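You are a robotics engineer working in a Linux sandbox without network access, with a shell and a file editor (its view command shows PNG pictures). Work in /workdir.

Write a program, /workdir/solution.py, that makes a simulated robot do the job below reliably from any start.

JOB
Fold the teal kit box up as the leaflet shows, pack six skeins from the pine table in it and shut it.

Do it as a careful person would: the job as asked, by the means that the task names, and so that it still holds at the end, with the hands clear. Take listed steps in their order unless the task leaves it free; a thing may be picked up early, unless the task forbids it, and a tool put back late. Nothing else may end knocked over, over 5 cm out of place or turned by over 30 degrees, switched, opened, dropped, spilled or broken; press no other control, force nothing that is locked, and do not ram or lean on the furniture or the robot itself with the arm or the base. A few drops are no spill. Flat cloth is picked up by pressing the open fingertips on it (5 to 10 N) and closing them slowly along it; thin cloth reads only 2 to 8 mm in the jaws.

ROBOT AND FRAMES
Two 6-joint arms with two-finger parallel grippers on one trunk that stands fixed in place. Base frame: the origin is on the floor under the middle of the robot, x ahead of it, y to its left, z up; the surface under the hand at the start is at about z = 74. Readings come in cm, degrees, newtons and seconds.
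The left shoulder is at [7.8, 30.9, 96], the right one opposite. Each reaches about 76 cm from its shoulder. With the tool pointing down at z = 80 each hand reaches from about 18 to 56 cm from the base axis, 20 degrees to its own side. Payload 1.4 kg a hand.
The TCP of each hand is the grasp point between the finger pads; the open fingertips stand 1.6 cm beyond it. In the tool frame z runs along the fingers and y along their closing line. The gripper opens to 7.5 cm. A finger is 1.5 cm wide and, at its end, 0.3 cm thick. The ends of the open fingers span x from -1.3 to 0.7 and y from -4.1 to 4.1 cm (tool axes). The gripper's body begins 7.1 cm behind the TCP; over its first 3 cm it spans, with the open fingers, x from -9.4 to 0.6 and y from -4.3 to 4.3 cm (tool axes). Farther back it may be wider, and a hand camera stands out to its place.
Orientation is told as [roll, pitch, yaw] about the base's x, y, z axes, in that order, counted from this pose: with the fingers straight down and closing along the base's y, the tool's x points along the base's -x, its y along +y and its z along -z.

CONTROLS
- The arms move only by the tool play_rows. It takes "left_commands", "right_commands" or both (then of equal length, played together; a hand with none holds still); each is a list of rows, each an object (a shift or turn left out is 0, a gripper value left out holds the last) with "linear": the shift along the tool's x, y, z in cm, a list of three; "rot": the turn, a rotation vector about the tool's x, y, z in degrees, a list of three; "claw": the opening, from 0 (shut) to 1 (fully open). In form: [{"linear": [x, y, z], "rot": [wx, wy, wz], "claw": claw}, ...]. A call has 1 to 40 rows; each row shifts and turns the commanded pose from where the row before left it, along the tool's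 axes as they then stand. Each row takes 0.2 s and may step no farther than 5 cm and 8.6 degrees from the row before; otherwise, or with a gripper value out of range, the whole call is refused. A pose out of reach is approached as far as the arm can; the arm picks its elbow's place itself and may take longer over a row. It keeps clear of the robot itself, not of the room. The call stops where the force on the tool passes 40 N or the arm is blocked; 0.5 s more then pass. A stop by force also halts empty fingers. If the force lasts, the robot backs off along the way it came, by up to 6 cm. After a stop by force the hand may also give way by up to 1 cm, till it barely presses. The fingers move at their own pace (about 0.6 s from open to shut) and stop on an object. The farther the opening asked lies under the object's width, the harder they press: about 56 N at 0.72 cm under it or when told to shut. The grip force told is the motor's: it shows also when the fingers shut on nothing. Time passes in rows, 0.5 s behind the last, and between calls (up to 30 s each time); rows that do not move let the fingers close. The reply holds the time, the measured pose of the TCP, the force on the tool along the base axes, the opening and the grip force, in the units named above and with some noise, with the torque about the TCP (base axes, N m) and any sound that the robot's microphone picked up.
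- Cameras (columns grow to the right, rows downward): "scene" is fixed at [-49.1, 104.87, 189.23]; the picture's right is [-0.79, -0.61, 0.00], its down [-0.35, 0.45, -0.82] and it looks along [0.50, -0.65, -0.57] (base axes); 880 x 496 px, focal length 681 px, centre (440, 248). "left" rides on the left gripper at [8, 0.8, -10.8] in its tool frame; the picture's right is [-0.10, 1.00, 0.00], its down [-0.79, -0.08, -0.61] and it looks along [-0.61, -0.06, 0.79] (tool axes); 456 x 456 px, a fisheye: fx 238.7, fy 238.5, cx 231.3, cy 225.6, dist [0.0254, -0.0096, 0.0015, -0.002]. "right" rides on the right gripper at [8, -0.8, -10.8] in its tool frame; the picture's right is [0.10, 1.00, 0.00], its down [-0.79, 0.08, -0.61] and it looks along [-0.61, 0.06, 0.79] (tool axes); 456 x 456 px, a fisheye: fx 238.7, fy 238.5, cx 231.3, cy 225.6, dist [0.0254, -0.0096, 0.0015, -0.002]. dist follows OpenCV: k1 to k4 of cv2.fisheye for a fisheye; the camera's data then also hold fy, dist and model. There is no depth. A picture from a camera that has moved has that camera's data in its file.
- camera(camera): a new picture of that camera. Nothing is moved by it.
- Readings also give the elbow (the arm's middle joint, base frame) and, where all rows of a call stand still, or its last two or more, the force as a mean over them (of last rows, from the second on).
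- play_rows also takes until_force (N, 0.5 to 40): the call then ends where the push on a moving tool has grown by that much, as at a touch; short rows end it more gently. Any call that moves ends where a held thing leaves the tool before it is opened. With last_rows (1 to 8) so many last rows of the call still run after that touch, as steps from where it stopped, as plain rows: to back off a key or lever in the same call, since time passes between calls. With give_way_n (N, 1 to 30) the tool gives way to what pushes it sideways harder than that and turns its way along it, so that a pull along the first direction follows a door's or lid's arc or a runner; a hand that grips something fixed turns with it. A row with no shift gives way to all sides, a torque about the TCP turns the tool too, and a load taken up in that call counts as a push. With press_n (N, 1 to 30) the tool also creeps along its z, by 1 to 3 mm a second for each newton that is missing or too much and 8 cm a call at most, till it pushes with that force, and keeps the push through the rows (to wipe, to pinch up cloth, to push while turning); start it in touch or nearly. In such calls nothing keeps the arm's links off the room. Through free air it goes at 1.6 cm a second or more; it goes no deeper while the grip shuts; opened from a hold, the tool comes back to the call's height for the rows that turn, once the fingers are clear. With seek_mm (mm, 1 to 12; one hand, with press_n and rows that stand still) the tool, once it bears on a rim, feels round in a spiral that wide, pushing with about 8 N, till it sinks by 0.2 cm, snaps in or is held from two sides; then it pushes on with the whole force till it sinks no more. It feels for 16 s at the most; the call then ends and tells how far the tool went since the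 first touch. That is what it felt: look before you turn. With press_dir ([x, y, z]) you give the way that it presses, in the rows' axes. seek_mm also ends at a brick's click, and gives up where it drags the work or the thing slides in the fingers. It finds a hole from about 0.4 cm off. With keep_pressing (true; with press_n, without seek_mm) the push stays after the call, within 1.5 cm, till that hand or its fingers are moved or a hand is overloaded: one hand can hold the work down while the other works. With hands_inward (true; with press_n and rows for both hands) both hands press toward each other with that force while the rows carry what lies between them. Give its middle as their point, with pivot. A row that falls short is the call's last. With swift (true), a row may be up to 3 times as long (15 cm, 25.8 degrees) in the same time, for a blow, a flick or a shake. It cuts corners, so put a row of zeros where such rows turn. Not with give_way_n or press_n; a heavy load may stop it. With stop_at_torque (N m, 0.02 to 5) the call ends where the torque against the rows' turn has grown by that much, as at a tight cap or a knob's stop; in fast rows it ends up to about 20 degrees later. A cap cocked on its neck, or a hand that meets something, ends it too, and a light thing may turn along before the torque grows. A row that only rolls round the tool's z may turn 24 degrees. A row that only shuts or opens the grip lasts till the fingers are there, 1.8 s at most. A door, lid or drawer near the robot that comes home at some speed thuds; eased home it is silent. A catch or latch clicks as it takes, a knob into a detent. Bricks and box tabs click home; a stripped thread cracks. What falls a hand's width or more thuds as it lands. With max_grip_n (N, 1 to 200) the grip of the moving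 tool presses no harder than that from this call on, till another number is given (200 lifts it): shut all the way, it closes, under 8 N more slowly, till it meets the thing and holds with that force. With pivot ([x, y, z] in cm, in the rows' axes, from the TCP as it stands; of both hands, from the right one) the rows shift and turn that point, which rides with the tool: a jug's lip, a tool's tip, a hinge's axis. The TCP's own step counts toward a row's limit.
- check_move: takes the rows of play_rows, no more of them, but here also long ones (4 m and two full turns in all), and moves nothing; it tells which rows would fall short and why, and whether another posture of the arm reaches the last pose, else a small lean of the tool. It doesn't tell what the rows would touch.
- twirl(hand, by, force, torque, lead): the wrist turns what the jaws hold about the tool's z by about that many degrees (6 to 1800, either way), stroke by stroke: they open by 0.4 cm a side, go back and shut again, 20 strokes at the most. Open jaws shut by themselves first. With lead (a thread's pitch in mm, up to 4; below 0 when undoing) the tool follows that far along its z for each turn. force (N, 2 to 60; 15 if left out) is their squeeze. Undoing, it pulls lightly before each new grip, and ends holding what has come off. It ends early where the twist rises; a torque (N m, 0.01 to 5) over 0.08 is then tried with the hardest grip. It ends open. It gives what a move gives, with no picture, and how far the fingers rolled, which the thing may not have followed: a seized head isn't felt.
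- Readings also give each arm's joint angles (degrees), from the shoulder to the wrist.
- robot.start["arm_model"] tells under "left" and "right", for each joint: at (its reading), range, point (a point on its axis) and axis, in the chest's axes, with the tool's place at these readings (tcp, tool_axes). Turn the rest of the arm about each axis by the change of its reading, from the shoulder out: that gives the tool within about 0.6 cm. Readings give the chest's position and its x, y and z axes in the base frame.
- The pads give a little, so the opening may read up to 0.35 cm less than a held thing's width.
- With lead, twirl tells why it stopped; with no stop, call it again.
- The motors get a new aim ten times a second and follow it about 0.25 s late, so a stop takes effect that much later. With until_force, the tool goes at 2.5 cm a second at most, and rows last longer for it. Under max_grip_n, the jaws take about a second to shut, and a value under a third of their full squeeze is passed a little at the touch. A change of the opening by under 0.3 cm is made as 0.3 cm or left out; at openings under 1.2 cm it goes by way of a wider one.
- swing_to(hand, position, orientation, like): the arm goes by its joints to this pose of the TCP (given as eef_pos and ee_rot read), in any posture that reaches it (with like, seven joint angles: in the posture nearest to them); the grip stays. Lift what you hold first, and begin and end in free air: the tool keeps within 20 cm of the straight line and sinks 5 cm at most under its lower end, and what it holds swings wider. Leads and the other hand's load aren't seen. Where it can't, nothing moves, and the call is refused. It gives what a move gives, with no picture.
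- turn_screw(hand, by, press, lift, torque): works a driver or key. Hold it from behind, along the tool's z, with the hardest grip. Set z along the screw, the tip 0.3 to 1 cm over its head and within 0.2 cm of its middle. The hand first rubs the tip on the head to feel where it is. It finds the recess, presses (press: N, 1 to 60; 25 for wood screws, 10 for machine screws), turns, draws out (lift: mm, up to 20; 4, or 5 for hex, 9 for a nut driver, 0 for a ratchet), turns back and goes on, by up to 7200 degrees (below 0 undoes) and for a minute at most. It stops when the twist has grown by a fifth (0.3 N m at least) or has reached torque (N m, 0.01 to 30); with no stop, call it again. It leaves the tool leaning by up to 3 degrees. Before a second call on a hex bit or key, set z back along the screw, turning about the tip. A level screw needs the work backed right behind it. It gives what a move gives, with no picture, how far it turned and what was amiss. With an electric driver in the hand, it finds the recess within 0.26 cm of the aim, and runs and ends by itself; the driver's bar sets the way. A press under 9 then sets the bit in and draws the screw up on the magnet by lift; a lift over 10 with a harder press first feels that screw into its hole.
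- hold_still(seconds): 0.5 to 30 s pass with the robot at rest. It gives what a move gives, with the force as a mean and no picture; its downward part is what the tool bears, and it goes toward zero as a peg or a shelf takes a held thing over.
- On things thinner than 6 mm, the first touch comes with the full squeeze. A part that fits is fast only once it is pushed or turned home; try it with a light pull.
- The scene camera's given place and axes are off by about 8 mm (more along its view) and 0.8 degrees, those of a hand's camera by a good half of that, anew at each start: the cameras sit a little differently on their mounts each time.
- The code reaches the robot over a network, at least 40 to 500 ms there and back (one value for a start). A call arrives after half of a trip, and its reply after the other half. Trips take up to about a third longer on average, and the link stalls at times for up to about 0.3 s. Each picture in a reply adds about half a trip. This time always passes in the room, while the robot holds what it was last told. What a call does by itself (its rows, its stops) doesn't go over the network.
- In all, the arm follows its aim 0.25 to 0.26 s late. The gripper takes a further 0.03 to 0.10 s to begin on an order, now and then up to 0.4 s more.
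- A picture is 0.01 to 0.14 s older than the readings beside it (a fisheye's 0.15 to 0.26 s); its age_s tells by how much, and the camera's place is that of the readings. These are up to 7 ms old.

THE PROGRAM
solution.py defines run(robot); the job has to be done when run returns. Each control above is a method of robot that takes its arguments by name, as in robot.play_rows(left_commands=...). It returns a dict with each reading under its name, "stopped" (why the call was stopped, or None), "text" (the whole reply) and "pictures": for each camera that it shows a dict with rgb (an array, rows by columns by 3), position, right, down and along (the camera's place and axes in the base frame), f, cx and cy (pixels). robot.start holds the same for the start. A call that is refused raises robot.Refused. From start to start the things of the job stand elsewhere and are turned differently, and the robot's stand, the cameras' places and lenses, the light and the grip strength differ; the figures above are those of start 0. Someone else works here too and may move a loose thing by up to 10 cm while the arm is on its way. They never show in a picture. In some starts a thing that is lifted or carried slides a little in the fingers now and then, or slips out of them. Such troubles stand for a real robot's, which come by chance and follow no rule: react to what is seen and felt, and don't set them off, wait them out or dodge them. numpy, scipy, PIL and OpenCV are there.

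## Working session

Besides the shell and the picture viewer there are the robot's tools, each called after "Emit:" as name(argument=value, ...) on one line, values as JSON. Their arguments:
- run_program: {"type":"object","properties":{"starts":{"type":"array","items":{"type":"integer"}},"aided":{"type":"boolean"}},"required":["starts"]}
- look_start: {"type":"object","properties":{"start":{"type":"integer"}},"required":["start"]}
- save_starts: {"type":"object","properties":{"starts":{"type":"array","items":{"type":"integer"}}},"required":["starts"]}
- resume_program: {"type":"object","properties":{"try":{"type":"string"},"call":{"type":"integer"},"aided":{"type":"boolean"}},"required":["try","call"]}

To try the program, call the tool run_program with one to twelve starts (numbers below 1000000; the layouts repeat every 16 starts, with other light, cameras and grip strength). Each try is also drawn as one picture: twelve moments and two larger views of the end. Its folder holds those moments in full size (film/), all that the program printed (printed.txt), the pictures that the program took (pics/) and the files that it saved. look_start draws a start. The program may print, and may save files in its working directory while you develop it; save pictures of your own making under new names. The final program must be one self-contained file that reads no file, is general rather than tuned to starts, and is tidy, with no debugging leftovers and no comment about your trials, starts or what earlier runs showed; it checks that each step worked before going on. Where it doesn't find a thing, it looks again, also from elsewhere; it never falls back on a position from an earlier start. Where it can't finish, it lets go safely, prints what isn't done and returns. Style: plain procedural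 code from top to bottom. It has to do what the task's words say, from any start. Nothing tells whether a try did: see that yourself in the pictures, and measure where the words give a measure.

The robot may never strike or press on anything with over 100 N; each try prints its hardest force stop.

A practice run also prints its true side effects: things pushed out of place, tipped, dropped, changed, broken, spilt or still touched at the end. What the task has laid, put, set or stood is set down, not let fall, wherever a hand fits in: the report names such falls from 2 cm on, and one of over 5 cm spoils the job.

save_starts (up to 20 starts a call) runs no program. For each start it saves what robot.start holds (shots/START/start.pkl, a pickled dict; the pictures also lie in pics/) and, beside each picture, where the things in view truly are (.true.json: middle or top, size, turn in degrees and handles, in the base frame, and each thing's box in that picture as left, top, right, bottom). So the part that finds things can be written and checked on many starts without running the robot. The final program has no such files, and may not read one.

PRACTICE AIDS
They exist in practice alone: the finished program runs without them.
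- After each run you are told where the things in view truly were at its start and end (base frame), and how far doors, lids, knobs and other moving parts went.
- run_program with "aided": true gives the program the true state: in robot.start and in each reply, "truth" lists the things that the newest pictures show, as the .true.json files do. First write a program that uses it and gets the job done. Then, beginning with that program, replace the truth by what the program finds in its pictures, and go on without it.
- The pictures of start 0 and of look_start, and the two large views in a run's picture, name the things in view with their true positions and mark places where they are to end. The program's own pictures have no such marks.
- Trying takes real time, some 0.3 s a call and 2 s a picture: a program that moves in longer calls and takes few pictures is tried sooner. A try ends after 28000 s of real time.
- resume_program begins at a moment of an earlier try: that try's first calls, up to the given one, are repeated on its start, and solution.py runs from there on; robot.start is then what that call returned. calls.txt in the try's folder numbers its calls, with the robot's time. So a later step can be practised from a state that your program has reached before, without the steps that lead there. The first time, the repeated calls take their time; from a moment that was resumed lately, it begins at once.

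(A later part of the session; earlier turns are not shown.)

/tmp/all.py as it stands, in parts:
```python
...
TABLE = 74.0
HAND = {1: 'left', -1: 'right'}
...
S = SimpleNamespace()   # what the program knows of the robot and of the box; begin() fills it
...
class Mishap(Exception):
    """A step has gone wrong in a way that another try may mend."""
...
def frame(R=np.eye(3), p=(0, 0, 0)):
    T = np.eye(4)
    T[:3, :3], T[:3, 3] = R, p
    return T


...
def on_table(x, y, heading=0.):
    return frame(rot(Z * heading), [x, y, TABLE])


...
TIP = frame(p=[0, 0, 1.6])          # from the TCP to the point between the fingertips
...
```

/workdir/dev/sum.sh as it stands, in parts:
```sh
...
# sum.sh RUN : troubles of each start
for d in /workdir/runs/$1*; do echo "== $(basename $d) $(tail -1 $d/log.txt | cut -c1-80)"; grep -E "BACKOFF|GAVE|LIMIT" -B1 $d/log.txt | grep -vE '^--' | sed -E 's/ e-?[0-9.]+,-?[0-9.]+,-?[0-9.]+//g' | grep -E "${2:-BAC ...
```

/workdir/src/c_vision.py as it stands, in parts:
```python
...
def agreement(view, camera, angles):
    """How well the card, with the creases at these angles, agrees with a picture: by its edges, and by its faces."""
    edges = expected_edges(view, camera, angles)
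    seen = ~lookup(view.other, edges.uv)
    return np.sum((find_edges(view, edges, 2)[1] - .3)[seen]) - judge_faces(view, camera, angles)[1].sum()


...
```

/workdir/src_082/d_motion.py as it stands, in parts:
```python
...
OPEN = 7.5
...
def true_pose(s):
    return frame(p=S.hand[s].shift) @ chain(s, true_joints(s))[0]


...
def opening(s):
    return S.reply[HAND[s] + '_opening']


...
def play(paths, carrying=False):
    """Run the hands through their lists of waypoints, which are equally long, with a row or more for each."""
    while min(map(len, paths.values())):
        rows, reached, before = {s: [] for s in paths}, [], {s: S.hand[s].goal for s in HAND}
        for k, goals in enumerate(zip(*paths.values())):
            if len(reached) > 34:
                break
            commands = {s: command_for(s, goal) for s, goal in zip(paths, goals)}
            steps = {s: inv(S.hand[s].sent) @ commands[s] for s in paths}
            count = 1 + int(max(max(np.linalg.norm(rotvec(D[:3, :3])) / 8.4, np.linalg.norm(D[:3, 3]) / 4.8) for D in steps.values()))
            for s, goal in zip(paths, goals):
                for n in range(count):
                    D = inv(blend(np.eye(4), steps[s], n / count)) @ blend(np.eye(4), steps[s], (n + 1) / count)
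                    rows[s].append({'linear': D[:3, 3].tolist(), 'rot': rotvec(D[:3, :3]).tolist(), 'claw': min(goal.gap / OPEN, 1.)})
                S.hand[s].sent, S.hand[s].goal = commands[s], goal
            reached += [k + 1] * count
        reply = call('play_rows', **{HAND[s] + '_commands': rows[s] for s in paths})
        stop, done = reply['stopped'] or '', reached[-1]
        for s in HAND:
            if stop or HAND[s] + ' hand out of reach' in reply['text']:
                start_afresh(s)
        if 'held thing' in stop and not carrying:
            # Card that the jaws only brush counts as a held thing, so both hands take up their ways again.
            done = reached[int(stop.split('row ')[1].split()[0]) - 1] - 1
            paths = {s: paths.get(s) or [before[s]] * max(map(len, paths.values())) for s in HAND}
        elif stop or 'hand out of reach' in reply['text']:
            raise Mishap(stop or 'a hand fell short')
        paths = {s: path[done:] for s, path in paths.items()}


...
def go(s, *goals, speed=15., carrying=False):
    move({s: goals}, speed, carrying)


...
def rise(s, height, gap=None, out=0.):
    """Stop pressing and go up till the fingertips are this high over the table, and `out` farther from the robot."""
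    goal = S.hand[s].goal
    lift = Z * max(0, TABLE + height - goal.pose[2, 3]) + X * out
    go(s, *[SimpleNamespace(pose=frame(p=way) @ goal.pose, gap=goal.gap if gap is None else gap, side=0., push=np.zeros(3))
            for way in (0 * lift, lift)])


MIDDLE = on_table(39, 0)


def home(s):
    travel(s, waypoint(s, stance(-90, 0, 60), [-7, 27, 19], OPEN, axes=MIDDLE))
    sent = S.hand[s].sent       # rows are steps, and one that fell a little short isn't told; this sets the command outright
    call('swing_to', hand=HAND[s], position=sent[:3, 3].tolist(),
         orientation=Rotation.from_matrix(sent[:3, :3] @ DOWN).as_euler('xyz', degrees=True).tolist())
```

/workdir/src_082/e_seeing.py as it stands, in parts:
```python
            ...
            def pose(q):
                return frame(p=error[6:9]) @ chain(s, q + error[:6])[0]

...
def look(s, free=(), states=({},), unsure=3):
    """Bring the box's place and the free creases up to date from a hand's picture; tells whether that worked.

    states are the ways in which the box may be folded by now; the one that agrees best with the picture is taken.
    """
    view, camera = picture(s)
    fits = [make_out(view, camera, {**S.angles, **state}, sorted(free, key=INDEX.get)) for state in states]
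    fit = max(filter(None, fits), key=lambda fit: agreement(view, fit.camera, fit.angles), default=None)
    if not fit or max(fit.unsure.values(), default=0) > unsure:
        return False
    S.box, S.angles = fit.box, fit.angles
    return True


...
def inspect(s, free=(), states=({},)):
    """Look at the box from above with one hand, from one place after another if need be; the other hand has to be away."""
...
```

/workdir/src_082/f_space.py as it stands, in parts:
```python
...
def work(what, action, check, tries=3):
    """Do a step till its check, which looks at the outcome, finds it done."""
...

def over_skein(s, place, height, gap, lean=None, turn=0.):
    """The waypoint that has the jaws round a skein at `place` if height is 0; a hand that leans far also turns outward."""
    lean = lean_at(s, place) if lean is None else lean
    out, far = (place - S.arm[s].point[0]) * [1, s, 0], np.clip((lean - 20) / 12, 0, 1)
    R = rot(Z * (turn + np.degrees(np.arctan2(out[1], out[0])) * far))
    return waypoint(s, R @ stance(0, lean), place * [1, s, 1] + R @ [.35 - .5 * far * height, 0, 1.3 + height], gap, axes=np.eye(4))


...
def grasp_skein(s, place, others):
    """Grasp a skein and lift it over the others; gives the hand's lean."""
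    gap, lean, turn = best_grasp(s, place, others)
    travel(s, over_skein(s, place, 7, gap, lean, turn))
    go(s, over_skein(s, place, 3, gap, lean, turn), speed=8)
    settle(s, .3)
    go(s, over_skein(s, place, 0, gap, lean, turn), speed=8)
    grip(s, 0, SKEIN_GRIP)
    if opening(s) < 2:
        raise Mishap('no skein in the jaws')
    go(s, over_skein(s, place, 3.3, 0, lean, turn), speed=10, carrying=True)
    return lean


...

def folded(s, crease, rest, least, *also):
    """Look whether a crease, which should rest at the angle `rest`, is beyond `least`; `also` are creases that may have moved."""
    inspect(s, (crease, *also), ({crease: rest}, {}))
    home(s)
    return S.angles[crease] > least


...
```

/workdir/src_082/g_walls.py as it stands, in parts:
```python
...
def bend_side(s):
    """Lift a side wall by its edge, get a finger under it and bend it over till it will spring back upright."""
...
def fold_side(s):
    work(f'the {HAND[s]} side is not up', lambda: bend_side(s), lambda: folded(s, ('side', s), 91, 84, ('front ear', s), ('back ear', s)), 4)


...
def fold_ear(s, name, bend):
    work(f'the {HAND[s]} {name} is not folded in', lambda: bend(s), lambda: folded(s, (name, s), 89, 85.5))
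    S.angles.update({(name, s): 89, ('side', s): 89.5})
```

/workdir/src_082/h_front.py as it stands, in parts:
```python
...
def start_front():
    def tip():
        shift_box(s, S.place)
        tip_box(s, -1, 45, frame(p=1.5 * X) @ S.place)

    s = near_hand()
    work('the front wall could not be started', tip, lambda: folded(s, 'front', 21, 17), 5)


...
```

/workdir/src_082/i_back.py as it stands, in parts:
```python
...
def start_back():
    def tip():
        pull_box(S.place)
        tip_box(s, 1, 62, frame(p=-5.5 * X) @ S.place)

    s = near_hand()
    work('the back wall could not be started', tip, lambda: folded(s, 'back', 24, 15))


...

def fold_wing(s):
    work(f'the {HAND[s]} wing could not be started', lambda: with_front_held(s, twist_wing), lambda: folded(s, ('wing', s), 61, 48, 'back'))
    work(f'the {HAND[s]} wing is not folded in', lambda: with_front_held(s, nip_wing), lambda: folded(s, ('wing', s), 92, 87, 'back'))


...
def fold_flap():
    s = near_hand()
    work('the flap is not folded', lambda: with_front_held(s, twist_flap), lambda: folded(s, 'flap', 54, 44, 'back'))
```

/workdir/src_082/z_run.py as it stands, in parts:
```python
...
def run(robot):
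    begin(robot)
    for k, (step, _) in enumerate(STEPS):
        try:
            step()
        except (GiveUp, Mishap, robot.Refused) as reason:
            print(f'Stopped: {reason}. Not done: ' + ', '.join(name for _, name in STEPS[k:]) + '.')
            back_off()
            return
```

View /workdir/tmp/v.png

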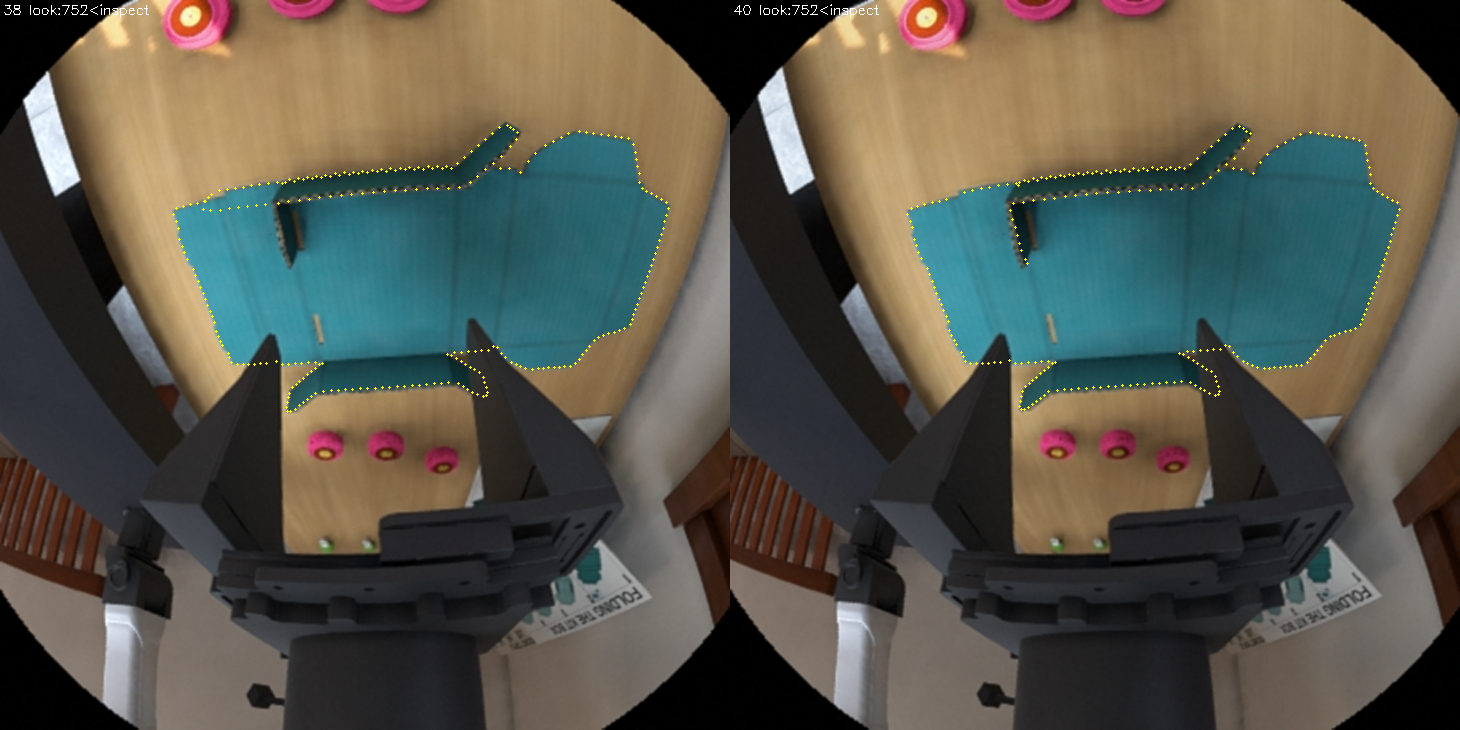

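```bash
cd /workdir; python3 - <<'EOF'
def sub(p,a,b):
    t=open(p).read(); assert t.count(a)==1,(p,a); open(p,'w').write(t.replace(a,b))
sub('src/e_seeing.py','''    states are the ways in which the box may be folded by now; the one that agrees best with the picture is taken.
''','''    states are the ways in which the box may be folded by now, the likeliest first; the picture decides between them.
''')
sub('src/e_seeing.py','''key=lambda fit: agreement(view, fit.camera, fit.angles), default=None)''','''key=lambda fit: agreement(view, fit.camera, fit.angles) + 3 * (fit is fits[0]), default=None)''')
sub('src/f_space.py','''def folded(s, crease, rest, least, *also):
    """Look whether a crease, which should rest at the angle `rest`, is beyond `least`; `also` are creases that may have moved."""
    inspect(s, (crease, *also), ({crease: rest}, {}))
    home(s)
    return S.angles[crease] > least
''','''def folded(s, rests, least):
    """Look at creases that should have come to rest at these angles; tells whether the first of them is beyond `least`."""
    inspect(s, list(rests), (rests, {}))
    home(s)
    return S.angles[next(iter(rests))] > least
''')
sub('src/g_walls.py','''    work(f'the {HAND[s]} side is not up', lambda: bend_side(s), lambda: folded(s, ('side', s), 91, 84, ('front ear', s), ('back ear', s)), 4)
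''','''    rests = {('side', s): 94, ('front ear', s): -42, ('back ear', s): -42}
    work(f'the {HAND[s]} side is not up', lambda: bend_side(s), lambda: folded(s, rests, 84), 4)
''')
sub('src/g_walls.py',"folded(s, (name, s), 89, 85.5)","folded(s, {(name, s): 89}, 85.5)")
sub('src/h_front.py',"folded(s, 'front', 21, 17)","folded(s, {'front': 21}, 17)")
sub('src/i_back.py',"folded(s, 'back', 24, 15)","folded(s, {'back': 24}, 15)")
sub('src/i_back.py',"folded(s, ('wing', s), 61, 48, 'back')","folded(s, {wing: 61, 'back': 44}, 48)")
sub('src/i_back.py',"folded(s, ('wing', s), 92, 87, 'back')","folded(s, {wing: 92, 'back': 44}, 87)")
sub('src/i_back.py',"def fold_wing(s):\n","def fold_wing(s):\n    wing = 'wing', s\n")
sub('src/i_back.py',"folded(s, 'flap', 54, 44, 'back')","folded(s, {'flap': 54, 'back': 44}, 44)")
sub('src/f_space.py','''    for s in HAND:
        with suppress(Mishap):
            rise(s, 0, min(OPEN, opening(s) + 1.2))
''','''    for s in HAND:
        with suppress(Mishap):
            if holds_skein(s):
                sink(s, 1.4)
        with suppress(Mishap):
            rise(s, 0, min(OPEN, opening(s) + 1.2))
''')
sub('src/f_space.py','''def over_skein(s, place''','''def holds_skein(s):
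    return S.hand[s].goal.gap == 0 and opening(s) > 2


def over_skein(s, place''')
sub('src/f_space.py','''    if opening(s) < 2:
        raise Mishap('no skein''','''    if not holds_skein(s):
        raise Mishap('no skein''')
sub('src/f_space.py','''    if opening(s) < 2:
        raise Mishap('the skein has slipped')''','''    if not holds_skein(s):
        raise Mishap('the skein has slipped')''')
sub('src/d_motion.py','''MIDDLE = on_table(39, 0)
''','''def sink(s, height):
    """Go straight down till the fingertips are this high over the table, or something holds the hand up."""
    goal = S.hand[s].goal
    for drop in np.arange(goal.pose[2, 3] - TABLE - height, 0, -.7)[::-1]:
        go(s, SimpleNamespace(**{**vars(goal), 'pose': frame(p=-drop * Z) @ goal.pose}), speed=5)
        if (true_pose(s) @ TIP - S.hand[s].goal.pose)[2, 3] > .8:
            return


MIDDLE = on_table(39, 0)
''')
sub('src/z_run.py',"except (GiveUp, Mishap, robot.Refused) as reason:","except (GiveUp, Mishap, robot.Refused, ValueError) as reason:")
EOF
./mk.sh dev; grep -n "held thing" -B2 -A2 runs/073_start13/log.txt | sed -E 's/ e-?[0-9.]+,-?[0-9.]+,-?[0-9.]+//g' | cut -c1-260 | head -20; for d in runs/082_start18; do grep "LOOK.*back=" $d/log.txt | cut -c1-140; done
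```

```text
1881 solution.py
189-222 grip:595<tip_box:1158 R 1.41,9.81,1.80 F0,0,2 o0.2 | box 40.3,0.1,74.2,-1.0,0.0 
190-223 tip_box:1160<work R -2.96,11.00,5.55 F-0,0,1 o0.0 | box 36.0,-0.9,74.2,-3.0,0.0 sR=84 rim=1
191:   TEXT ['stopped in row 9 (right hand): the held thing left the tool; the commanded pose is now the measured one']
192-224 tip_box:1160<work L -8.39,27.11,18.94 F0,-0,2 o7.5 R -2.93,10.89,5.62 F-0,-0,0 o0.0 | 
193-225 wait:603<tip_box:1161 R -2.87,10.84,5.67 F0,0,0 o0.0 | 
   LOOK#45 R inspect:772<folded True 36.3,-0.2,0.1 true 36.3,-0.3,74.1,1.0,0.0 back=22.8(22.9?) fit 177/0.88/0.00/0.14
   LOOK#49 L inspect:772<folded True 31.6,0.4,1.6 true 31.8,0.3,74.1,2.0,0.0 wL=64.3(62.3) back=43.1(43.1) fit 167/0.88/0.00/0.13
   LOOK#51 L inspect:772<folded True 31.3,0.4,1.9 true 31.5,0.3,74.1,2.0,0.0 wL=96.4(94.9) back=42.6(42.8) fit 183/0.82/0.00/0.14
   LOOK#53 R inspect:772<folded True 31.0,0.2,0.8 true 31.1,0.2,74.1,1.0,0.0 wR=65.0(62.8) back=44.7(45.3) fit 154/0.90/0.00/0.14
   LOOK#55 R inspect:772<folded True 30.7,0.2,-0.3 true 30.8,0.2,74.1,0.0,0.0 wR=96.2(94.6) back=45.2(45.0) fit 172/0.81/0.00/0.14
   LOOK#59 R inspect:772<folded True 31.8,-0.1,-0.8 true 31.9,-0.1,74.1,0.0,0.0 flap=51.2(53.8) back=43.3(43.5) fit 180/0.87/0.00/0.14
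   LOOK#102 L inspect:772<check True 34.0,0.5,-0.7 true 34.2,0.4,74.1,0.0,0.0 back=83.7(87.4) lid=96.0(94.7) fit 219/0.87/0.04/0.14
```

Emit:
run_program(starts=[13,17,28,31,32,35,36,38,41,44,47,48], aided=true)

```text
start 13: the program ran to its end; ended at 1311 s after 743 calls; force stops 0; side effects: none; picture: runs/083_start13/film.png
truly, at the start (base frame, cm): teal kit box middle [39.3, -2.9, 74.1], turned -81.0 degrees; skein middle [27.8, -26.4, 75.3], turned -69.0 degrees; teal kit box inside top [39.4, -2.9, 74.3], turned -81.0 degrees; skein middle [54.0, 23.6, 75.3], turned -97.0 degrees; skein middle [27.9, 20.9, 75.3], turned -180.0 degrees; skein middle [47.5, -26.8, 75.3], turned 8.0 degrees; skein middle [44.5, 20.1, 75.3], turned -111.0 degrees; skein middle [38.9, -27.1, 75.3], turned -27.0 degrees; teal kit box left front ear middle [27.9, 7.4, 74.1], turned to -0.0 degrees (shut 90.0, open 0.0); teal kit box left side middle [37.3, 9.0, 74.1], turned to 0.0 degrees (shut 90.0, open 0.0); teal kit box front wall middle [30.1, -4.4, 74.1], turned to -0.0 degrees (shut 90.0, open 0.0); teal kit box left back ear middle [46.4, 10.4, 74.1], turned to 0.0 degrees (shut 90.0, open 0.0); teal kit box wall top middle [27.5, -4.8, 74.1], turned to -0.0 degrees (shut 90.0, open 0.0); teal kit box inner wall middle [24.8, -5.3, 74.1], turned to -0.0 degrees (shut 90.0, open 0.0); teal kit box right front ear middle [31.9, -16.3, 74.1], turned to -0.0 degrees (shut 90.0, open 0.0); teal kit box back wall middle [48.4, -1.4, 74.1], turned to -0.0 degrees (shut 90.0, open 0.0)
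truly, at the end (base frame, cm): teal kit box inside top [34.2, 0.6, 74.3], turned -90.0 degrees; leaf pair middle [27.5, 36.8, 79.5], turned 0.0 degrees; leaf pair middle [27.5, 42.0, 79.5], turned 0.0 degrees; teal kit box left side middle [34.0, 10.3, 76.5], turned to 90.6 degrees (shut 90.0, open 0.0); teal kit box left lid wing middle [34.5, 9.7, 76.9], turned to 93.7 degrees (shut 90.0, open 0.0); teal kit box right side middle [34.0, -9.0, 76.5], turned to 89.4 degrees (shut 90.0, open 0.0); teal kit box right lid wing middle [34.5, -8.4, 76.9], turned to 94.7 degrees (shut 90.0, open 0.0); leaf pair middle [27.5, 47.2, 79.5], turned 0.0 degrees; leaf stand middle [27.5, 47.2, 75.5], turned -90.0 degrees; leaf pair middle [27.5, 52.4, 79.5], turned 0.0 degrees; teal kit box lid middle [34.7, 0.6, 78.7], turned to 94.2 degrees (shut 90.0, open 0.0); teal kit box wall top middle [27.4, 0.6, 78.9], turned to 80.7 degrees (shut 90.0, open 0.0); teal kit box lid flap middle [28.2, 0.6, 76.6], turned to 85.5 degrees (shut 90.0, open 0.0); teal kit box inner wall middle [27.8, 0.6, 76.7], turned to 98.3 degrees (shut 90.0, open 0.0); teal kit box front wall middle [27.1, 0.6, 76.5], turned to 89.5 degrees (shut 90.0, open 0.0); teal kit box back wall middle [41.0, 0.6, 76.5], turned to 87.4 degrees (shut 90.0, open 0.0)
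truly, parts that move: teal kit box left front ear turns from 90 (shut) to 0 (open) degrees: -0 at the start, -75.7 to 150.8 on the way, 89.6 at the end; teal kit box left side turns from 90 (shut) to 0 (open) degrees: 0 at the start, 0 to 159.9 on the way, 90.6 at the end; teal kit box front wall turns from 90 (shut) to 0 (open) degrees: -0 at the start, -0 to 90.6 on the way, 89.5 at the end; teal kit box left back ear turns from 90 (shut) to 0 (open) degrees: 0 at the start, -75.6 to 151.4 on the way, 89.4 at the end; teal kit box wall top turns from 90 (shut) to 0 (open) degrees: -0 at the start, -0 to 98.1 on the way, 80.7 at the end; teal kit box inner wall turns from 90 (shut) to 0 (open) degrees: -0 at the start, -0 to 111.6 on the way, 98.3 at the end; teal kit box right front ear turns from 90 (shut) to 0 (open) degrees: -0 at the start, -75.7 to 151.6 on the way, 89.6 at the end; teal kit box back wall turns from 90 (shut) to 0 (open) degrees: -0 at the start, -0.9 to 90.5 on the way, 87.4 at the end

start 17: the program ran to its end; ended at 1262 s after 771 calls; force stops 0; side effects: none; picture: runs/083_start17/film.png
truly, at the start (base frame, cm): teal kit box middle [37.3, -3.4, 74.1], turned -81.0 degrees; skein middle [36.5, 20.0, 75.3], turned -168.0 degrees; teal kit box inside top [37.4, -3.4, 74.3], turned -81.0 degrees; skein middle [45.1, 20.4, 75.3], turned -124.0 degrees; skein middle [57.9, 20.7, 75.3], turned -76.0 degrees; skein middle [52.0, -22.5, 75.3], turned 23.0 degrees; skein middle [36.9, -27.2, 75.3], turned -85.0 degrees; skein middle [44.2, -25.5, 75.3], turned -23.0 degrees; leaf pair middle [32.5, 52.4, 79.5], turned 0.0 degrees; leaf pair middle [32.5, 47.2, 79.5], turned 0.0 degrees; leaf pair middle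 [32.5, 57.6, 79.5], turned 0.0 degrees; leaf pair middle [32.5, 42.0, 79.5], turned 0.0 degrees; leaf stand middle [32.5, 47.2, 75.5], turned -90.0 degrees; teal kit box right side middle [39.1, -15.3, 74.1], turned to 0.0 degrees (shut 90.0, open 0.0); teal kit box right front ear middle [29.7, -16.7, 74.1], turned to -0.0 degrees (shut 90.0, open 0.0); leaf pair middle [32.5, 36.8, 79.5], turned 0.0 degrees
truly, at the end (base frame, cm): teal kit box inside top [34.2, -0.2, 74.3], turned -90.0 degrees; leaf pair middle [32.5, 36.8, 79.5], turned 0.0 degrees; leaf pair middle [32.5, 42.0, 79.5], turned 0.0 degrees; teal kit box right side middle [34.1, -9.9, 76.5], turned to 89.6 degrees (shut 90.0, open 0.0); teal kit box left side middle [34.1, 9.5, 76.5], turned to 89.6 degrees (shut 90.0, open 0.0); teal kit box left lid wing middle [34.5, 8.9, 76.8], turned to 94.3 degrees (shut 90.0, open 0.0); leaf pair middle [32.5, 47.2, 79.5], turned 0.0 degrees; leaf stand middle [32.5, 47.2, 75.5], turned -90.0 degrees; leaf pair middle [32.5, 52.4, 79.5], turned 0.0 degrees; teal kit box lid middle [34.8, -0.2, 78.6], turned to 94.7 degrees (shut 90.0, open 0.0); teal kit box wall top middle [27.5, -0.2, 78.9], turned to 81.3 degrees (shut 90.0, open 0.0); teal kit box inner wall middle [27.8, -0.2, 76.6], turned to 97.7 degrees (shut 90.0, open 0.0); teal kit box lid flap middle [28.3, -0.2, 76.4], turned to 85.0 degrees (shut 90.0, open 0.0); teal kit box front wall middle [27.1, -0.2, 76.5], turned to 89.4 degrees (shut 90.0, open 0.0); teal kit box back wall middle [41.1, -0.2, 76.5], turned to 87.5 degrees (shut 90.0, open 0.0); leaf pair middle [32.5, 57.6, 79.5], turned 0.0 degrees
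truly, parts that move: teal kit box right side turns from 90 (shut) to 0 (open) degrees: 0 at the start, 0 to 160.2 on the way, 89.6 at the end; teal kit box right front ear turns from 90 (shut) to 0 (open) degrees: -0 at the start, -76.6 to 151.1 on the way, 89.6 at the end; teal kit box right back ear turns from 90 (shut) to 0 (open) degrees: 0 at the start, -76.6 to 151.5 on the way, 89.4 at the end; teal kit box front wall turns from 90 (shut) to 0 (open) degrees: -0 at the start, -0 to 90.6 on the way, 89.4 at the end; teal kit box wall top turns from 90 (shut) to 0 (open) degrees: -0 at the start, -0 to 98.1 on the way, 81.3 at the end; teal kit box left side turns from 90 (shut) to 0 (open) degrees: 0 at the start, 0 to 160.5 on the way, 89.6 at the end; teal kit box left front ear turns from 90 (shut) to 0 (open) degrees: -0 at the start, -77.5 to 150 on the way, 89.6 at the end; teal kit box left back ear turns from 90 (shut) to 0 (open) degrees: 0 at the start, -77.5 to 152.1 on the way, 89.4 at the end

start 28: the program ran to its end; ended at 1290 s after 790 calls; force stops 0; side effects: none; picture: runs/083_start28/film.png
truly, at the start (base frame, cm): teal kit box middle [43.7, -4.8, 74.1], turned -82.0 degrees; skein middle [48.4, 17.5, 75.3], turned -141.0 degrees; teal kit box inside top [43.9, -4.8, 74.3], turned -82.0 degrees; skein middle [38.5, -29.1, 75.3], turned -38.0 degrees; skein middle [61.2, 16.5, 75.3], turned -87.0 degrees; skein middle [49.5, -33.5, 75.3], turned 11.0 degrees; skein middle [27.2, -27.0, 75.3], turned -55.0 degrees; skein middle [37.1, 18.2, 75.3], turned 175.0 degrees; leaf pair middle [32.5, 42.2, 79.5], turned 0.0 degrees; leaf pair middle [32.5, 47.4, 79.5], turned 0.0 degrees; leaf pair middle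 [32.5, 37.0, 79.5], turned 0.0 degrees; leaf pair middle [32.5, 52.6, 79.5], turned 0.0 degrees; leaf stand middle [32.5, 42.2, 75.5], turned -90.0 degrees; leaf pair middle [32.5, 31.8, 79.5], turned 0.0 degrees; teal kit box right front ear middle [35.9, -18.0, 74.1], turned to -0.0 degrees (shut 90.0, open 0.0); teal kit box right side middle [45.3, -16.7, 74.1], turned to 0.0 degrees (shut 90.0, open 0.0)
truly, at the end (base frame, cm): teal kit box middle [34.1, 0.8, 74.1], turned -90.0 degrees; teal kit box inside top [34.3, 0.8, 74.3], turned -90.0 degrees; leaf pair middle [32.5, 31.8, 79.5], turned 0.0 degrees; leaf pair middle [32.5, 37.0, 79.5], turned 0.0 degrees; leaf pair middle [32.5, 42.2, 79.5], turned 0.0 degrees; teal kit box left side middle [34.1, 10.5, 76.5], turned to 89.6 degrees (shut 90.0, open 0.0); teal kit box left lid wing middle [34.6, 9.9, 76.9], turned to 92.7 degrees (shut 90.0, open 0.0); leaf stand middle [32.5, 42.2, 75.5], turned -90.0 degrees; teal kit box right side middle [34.1, -8.9, 76.5], turned to 89.5 degrees (shut 90.0, open 0.0); leaf pair middle [32.5, 47.4, 79.5], turned 0.0 degrees; leaf pair middle [32.5, 52.6, 79.5], turned 0.0 degrees; teal kit box wall top middle [27.5, 0.8, 78.9], turned to 80.7 degrees (shut 90.0, open 0.0); teal kit box lid middle [34.8, 0.8, 78.6], turned to 94.4 degrees (shut 90.0, open 0.0); teal kit box inner wall middle [27.9, 0.8, 76.7], turned to 98.3 degrees (shut 90.0, open 0.0); teal kit box lid flap middle [28.3, 0.8, 76.5], turned to 85.2 degrees (shut 90.0, open 0.0); teal kit box front wall middle [27.2, 0.8, 76.5], turned to 89.5 degrees (shut 90.0, open 0.0)
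truly, parts that move: teal kit box right front ear turns from 90 (shut) to 0 (open) degrees: -0 at the start, -75.7 to 151.6 on the way, 89.6 at the end; teal kit box right side turns from 90 (shut) to 0 (open) degrees: 0 at the start, 0 to 159.9 on the way, 89.5 at the end; teal kit box wall top turns from 90 (shut) to 0 (open) degrees: -0 at the start, -0.1 to 98.3 on the way, 80.7 at the end; teal kit box inner wall turns from 90 (shut) to 0 (open) degrees: -0 at the start, -0 to 109.7 on the way, 98.3 at the end; teal kit box left side turns from 90 (shut) to 0 (open) degrees: 0 at the start, 0 to 160.2 on the way, 89.6 at the end; teal kit box left front ear turns from 90 (shut) to 0 (open) degrees: -0 at the start, -76.8 to 150.5 on the way, 89.6 at the end; teal kit box front wall turns from 90 (shut) to 0 (open) degrees: -0 at the start, -0 to 90.6 on the way, 89.5 at the end; teal kit box left back ear turns from 90 (shut) to 0 (open) degrees: 0 at the start, -76.7 to 151.5 on the way, 89.4 at the end

start 31: the program ran to its end; ended at 1289 s after 766 calls; force stops 0; side effects: none; picture: runs/083_start31/film.png
truly, at the start (base frame, cm): teal kit box middle [43.9, 3.3, 74.1], turned -80.0 degrees; skein middle [49.0, -23.9, 75.3], turned 23.0 degrees; teal kit box inside top [44.1, 3.3, 74.3], turned -80.0 degrees; skein middle [55.5, 25.9, 75.3], turned -87.0 degrees; skein middle [38.5, -22.6, 75.3], turned -45.0 degrees; skein middle [34.8, 25.8, 75.3], turned 178.0 degrees; skein middle [29.4, -16.7, 75.3], turned -39.0 degrees; skein middle [44.5, 26.0, 75.3], turned -138.0 degrees; teal kit box right front ear middle [36.6, -10.2, 74.1], turned to -0.0 degrees (shut 90.0, open 0.0); teal kit box left side middle [41.9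, 15.1, 74.1], turned to 0.0 degrees (shut 90.0, open 0.0); teal kit box left front ear middle [32.5, 13.5, 74.1], turned to -0.0 degrees (shut 90.0, open 0.0); teal kit box inner wall middle [29.5, 0.8, 74.1], turned to -0.0 degrees (shut 90.0, open 0.0); teal kit box wall top middle [32.1, 1.3, 74.1], turned to -0.0 degrees (shut 90.0, open 0.0); teal kit box front wall middle [34.8, 1.7, 74.1], turned to -0.0 degrees (shut 90.0, open 0.0); teal kit box left back ear middle [50.9, 16.7, 74.1], turned to 0.0 degrees (shut 90.0, open 0.0); teal kit box right side middle [45.9, -8.6, 74.1], turned to 0.0 degrees (shut 90.0, open 0.0)
truly, at the end (base frame, cm): teal kit box inside top [34.1, 0.5, 74.3], turned -90.0 degrees; leaf pair middle [32.5, 41.8, 79.5], turned 0.0 degrees; teal kit box left side middle [33.8, 10.2, 76.5], turned to 89.7 degrees (shut 90.0, open 0.0); teal kit box left lid wing middle [34.3, 9.6, 76.8], turned to 94.0 degrees (shut 90.0, open 0.0); teal kit box right side middle [33.9, -9.1, 76.5], turned to 89.7 degrees (shut 90.0, open 0.0); leaf pair middle [32.5, 47.0, 79.5], turned 0.0 degrees; leaf pair middle [32.5, 52.2, 79.5], turned 0.0 degrees; teal kit box lid middle [34.6, 0.5, 78.6], turned to 95.1 degrees (shut 90.0, open 0.0); teal kit box wall top middle [27.3, 0.5, 78.9], turned to 80.7 degrees (shut 90.0, open 0.0); leaf stand middle [32.5, 52.2, 75.5], turned -90.0 degrees; teal kit box inner wall middle [27.7, 0.5, 76.7], turned to 98.4 degrees (shut 90.0, open 0.0); teal kit box lid flap middle [28.1, 0.5, 76.3], turned to 84.5 degrees (shut 90.0, open 0.0); teal kit box front wall middle [27.0, 0.5, 76.5], turned to 89.5 degrees (shut 90.0, open 0.0); teal kit box back wall middle [40.9, 0.6, 76.5], turned to 87.5 degrees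 (shut 90.0, open 0.0); leaf pair middle [32.5, 57.4, 79.5], turned 0.0 degrees; long flipper middle [29.2, -58.0, 74.9], turned -94.0 degrees
truly, parts that move: teal kit box right front ear turns from 90 (shut) to 0 (open) degrees: -0 at the start, -76 to 150.7 on the way, 89.6 at the end; teal kit box left side turns from 90 (shut) to 0 (open) degrees: 0 at the start, 0 to 159.7 on the way, 89.7 at the end; teal kit box left front ear turns from 90 (shut) to 0 (open) degrees: -0 at the start, -75 to 150.4 on the way, 89.6 at the end; teal kit box inner wall turns from 90 (shut) to 0 (open) degrees: -0 at the start, -0.1 to 110.3 on the way, 98.4 at the end; teal kit box wall top turns from 90 (shut) to 0 (open) degrees: -0 at the start, -0.5 to 98.4 on the way, 80.7 at the end; teal kit box front wall turns from 90 (shut) to 0 (open) degrees: -0 at the start, -0 to 90.6 on the way, 89.5 at the end; teal kit box left back ear turns from 90 (shut) to 0 (open) degrees: 0 at the start, -75 to 151 on the way, 89.4 at the end; teal kit box right side turns from 90 (shut) to 0 (open) degrees: 0 at the start, 0 to 160 on the way, 89.7 at the end

start 32: the program ran to its end; ended at 1387 s after 808 calls; force stops 0; side effects: none; picture: runs/083_start32/film.png
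truly, at the start (base frame, cm): teal kit box middle [45.6, -8.0, 74.1], turned -67.0 degrees; skein middle [35.0, -28.5, 75.3], turned -88.0 degrees; teal kit box inside top [45.8, -8.0, 74.3], turned -67.0 degrees; skein middle [45.0, 17.9, 75.3], turned 171.0 degrees; skein middle [42.3, -30.1, 75.3], turned -27.0 degrees; skein middle [53.2, 16.0, 75.3], turned -110.0 degrees; skein middle [52.6, -27.5, 75.3], turned 31.0 degrees; skein middle [67.1, 16.0, 75.3], turned -102.0 degrees; leaf pair middle [37.5, 47.4, 79.5], turned 0.0 degrees; leaf pair middle [37.5, 52.6, 79.5], turned 0.0 degrees; leaf pair middle [37.5, 42.2, 79.5], turned 0.0 degrees; leaf pair middle [37.5, 37.0, 79.5], turned 0.0 degrees; leaf stand middle [37.5, 42.2, 75.5], turned -90.0 degrees; teal kit box inner wall middle [32.2, -13.7, 74.1], turned to -0.0 degrees (shut 90.0, open 0.0); teal kit box right front ear middle [41.5, -22.8, 74.1], turned to -0.0 degrees (shut 90.0, open 0.0); teal kit box wall top middle [34.6, -12.7, 74.1], turned to -0.0 degrees (shut 90.0, open 0.0)
truly, at the end (base frame, cm): teal kit box inside top [34.3, 0.5, 74.3], turned -89.0 degrees; leaf pair middle [37.5, 31.8, 79.5], turned 0.0 degrees; leaf pair middle [37.5, 37.0, 79.5], turned 0.0 degrees; leaf pair middle [37.5, 42.2, 79.5], turned 0.0 degrees; teal kit box left side middle [34.0, 10.2, 76.5], turned to 90.3 degrees (shut 90.0, open 0.0); teal kit box left lid wing middle [34.4, 9.6, 77.0], turned to 94.6 degrees (shut 90.0, open 0.0); teal kit box right side middle [34.2, -9.1, 76.5], turned to 89.3 degrees (shut 90.0, open 0.0); leaf stand middle [37.5, 42.2, 75.5], turned -90.0 degrees; teal kit box right lid wing middle [34.6, -8.5, 77.0], turned to 94.5 degrees (shut 90.0, open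 0.0); leaf pair middle [37.5, 47.4, 79.5], turned 0.0 degrees; teal kit box lid middle [34.8, 0.6, 78.7], turned to 93.3 degrees (shut 90.0, open 0.0); teal kit box wall top middle [27.5, 0.5, 78.9], turned to 80.5 degrees (shut 90.0, open 0.0); leaf pair middle [37.5, 52.6, 79.5], turned 0.0 degrees; teal kit box lid flap middle [28.3, 0.5, 76.7], turned to 86.5 degrees (shut 90.0, open 0.0); teal kit box inner wall middle [27.9, 0.5, 76.7], turned to 98.5 degrees (shut 90.0, open 0.0); teal kit box front wall middle [27.2, 0.5, 76.5], turned to 89.5 degrees (shut 90.0, open 0.0)
truly, parts that move: teal kit box inner wall turns from 90 (shut) to 0 (open) degrees: -0 at the start, -0 to 109.4 on the way, 98.5 at the end; teal kit box right front ear turns from 90 (shut) to 0 (open) degrees: -0 at the start, -76.7 to 150.8 on the way, 89.6 at the end; teal kit box wall top turns from 90 (shut) to 0 (open) degrees: -0 at the start, -0.5 to 98.2 on the way, 80.5 at the end; teal kit box front wall turns from 90 (shut) to 0 (open) degrees: -0 at the start, -0 to 90.6 on the way, 89.5 at the end; teal kit box left side turns from 90 (shut) to 0 (open) degrees: 0 at the start, 0 to 160.5 on the way, 90.3 at the end; teal kit box left front ear turns from 90 (shut) to 0 (open) degrees: -0 at the start, -77.7 to 150.6 on the way, 89.6 at the end; teal kit box left back ear turns from 90 (shut) to 0 (open) degrees: 0 at the start, -77.6 to 150.9 on the way, 89.5 at the end; teal kit box right side turns from 90 (shut) to 0 (open) degrees: 0 at the start, 0 to 160.2 on the way, 89.3 at the end

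start 35: the program ran to its end; ended at 1523 s after 794 calls; force stops 0; side effects: none; picture: runs/083_start35/film.png
truly, at the start (base frame, cm): teal kit box middle [39.6, -1.9, 74.1], turned -110.0 degrees; skein middle [29.2, -20.4, 75.3], turned -94.0 degrees; teal kit box inside top [39.7, -1.9, 74.3], turned -110.0 degrees; skein middle [50.9, -26.3, 75.3], turned 29.0 degrees; skein middle [28.3, 20.6, 75.3], turned -148.0 degrees; skein middle [40.6, -24.9, 75.3], turned -34.0 degrees; skein middle [48.2, 21.3, 75.3], turned -133.0 degrees; skein middle [69.5, 10.7, 75.3], turned -111.0 degrees; leaf pair middle [32.5, 52.4, 79.5], turned 0.0 degrees; leaf pair middle [32.5, 47.2, 79.5], turned 0.0 degrees; leaf pair middle [32.5, 57.6, 79.5], turned 0.0 degrees; leaf pair middle [32.5, 42.0, 79.5], turned 0.0 degrees; leaf stand middle [32.5, 47.2, 75.5], turned -90.0 degrees; leaf pair middle [32.5, 36.8, 79.5], turned 0.0 degrees; white planter middle [44.5, 59.5, 76.7], turned -90.0 degrees; teal kit box right front ear middle [26.6, -10.0, 74.1], turned to -0.0 degrees (shut 90.0, open 0.0)
truly, at the end (base frame, cm): teal kit box inside top [34.1, 0.6, 74.3], turned -94.0 degrees; leaf pair middle [32.5, 36.8, 79.5], turned 0.0 degrees; leaf pair middle [32.5, 42.0, 79.5], turned 0.0 degrees; teal kit box left side middle [34.6, 10.2, 76.5], turned to 89.7 degrees (shut 90.0, open 0.0); teal kit box left lid wing middle [35.0, 9.6, 76.7], turned to 93.5 degrees (shut 90.0, open 0.0); teal kit box right side middle [33.3, -9.0, 76.5], turned to 89.7 degrees (shut 90.0, open 0.0); leaf pair middle [32.5, 47.2, 79.5], turned 0.0 degrees; leaf stand middle [32.5, 47.2, 75.5], turned -90.0 degrees; leaf pair middle [32.5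, 52.4, 79.5], turned 0.0 degrees; teal kit box wall top middle [27.3, 1.0, 78.9], turned to 81.7 degrees (shut 90.0, open 0.0); teal kit box lid middle [34.6, 0.5, 78.5], turned to 95.4 degrees (shut 90.0, open 0.0); teal kit box inner wall middle [27.7, 1.0, 76.6], turned to 97.4 degrees (shut 90.0, open 0.0); teal kit box front wall middle [27.0, 1.1, 76.5], turned to 89.4 degrees (shut 90.0, open 0.0); teal kit box lid flap middle [28.2, 1.0, 76.3], turned to 84.3 degrees (shut 90.0, open 0.0); teal kit box back wall middle [40.9, 0.1, 76.5], turned to 87.5 degrees (shut 90.0, open 0.0); leaf pair middle [32.5, 57.6, 79.5], turned 0.0 degrees
truly, parts that move: teal kit box right front ear turns from 90 (shut) to 0 (open) degrees: -0 at the start, -76.6 to 151.2 on the way, 89.6 at the end; teal kit box left front ear turns from 90 (shut) to 0 (open) degrees: -0 at the start, -77.7 to 150.9 on the way, 89.6 at the end; teal kit box right side turns from 90 (shut) to 0 (open) degrees: 0 at the start, 0 to 160.2 on the way, 89.7 at the end; teal kit box left side turns from 90 (shut) to 0 (open) degrees: 0 at the start, 0 to 160.5 on the way, 89.7 at the end; teal kit box right back ear turns from 90 (shut) to 0 (open) degrees: 0 at the start, -76.6 to 150.5 on the way, 89.5 at the end; teal kit box front wall turns from 90 (shut) to 0 (open) degrees: -0 at the start, -0 to 90.6 on the way, 89.4 at the end; teal kit box wall top turns from 90 (shut) to 0 (open) degrees: -0 at the start, -0.5 to 98.3 on the way, 81.7 at the end; teal kit box inner wall turns from 90 (shut) to 0 (open) degrees: -0 at the start, -0.1 to 109.7 on the way, 97.4 at the end

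start 36: the program ran to its end; ended at 1439 s after 835 calls; force stops 0; side effects: none; picture: runs/083_start36/film.png
truly, at the start (base frame, cm): teal kit box middle [41.4, -5.2, 74.1], turned -118.0 degrees; skein middle [61.7, 10.8, 75.3], turned -101.0 degrees; teal kit box inside top [41.6, -5.3, 74.3], turned -118.0 degrees; skein middle [39.4, -27.3, 75.3], turned -83.0 degrees; skein middle [64.7, 3.4, 75.3], turned -172.0 degrees; skein middle [47.4, -33.9, 75.3], turned -48.0 degrees; skein middle [56.2, -31.9, 75.3], turned 17.0 degrees; skein middle [45.4, 17.5, 75.3], turned 161.0 degrees; leaf pair middle [37.5, 42.2, 79.5], turned 0.0 degrees; leaf pair middle [37.5, 37.0, 79.5], turned 0.0 degrees; leaf pair middle [37.5, 47.4, 79.5], turned 0.0 degrees; leaf pair middle [37.5, 31.8, 79.5], turned 0.0 degrees; leaf pair middle [37.5, 52.6, 79.5], turned 0.0 degrees; leaf stand middle [37.5, 42.2, 75.5], turned -90.0 degrees; long flipper middle [34.2, -68.0, 74.9], turned -94.0 degrees; white planter middle [49.5, 54.5, 76.7], turned -90.0 degrees
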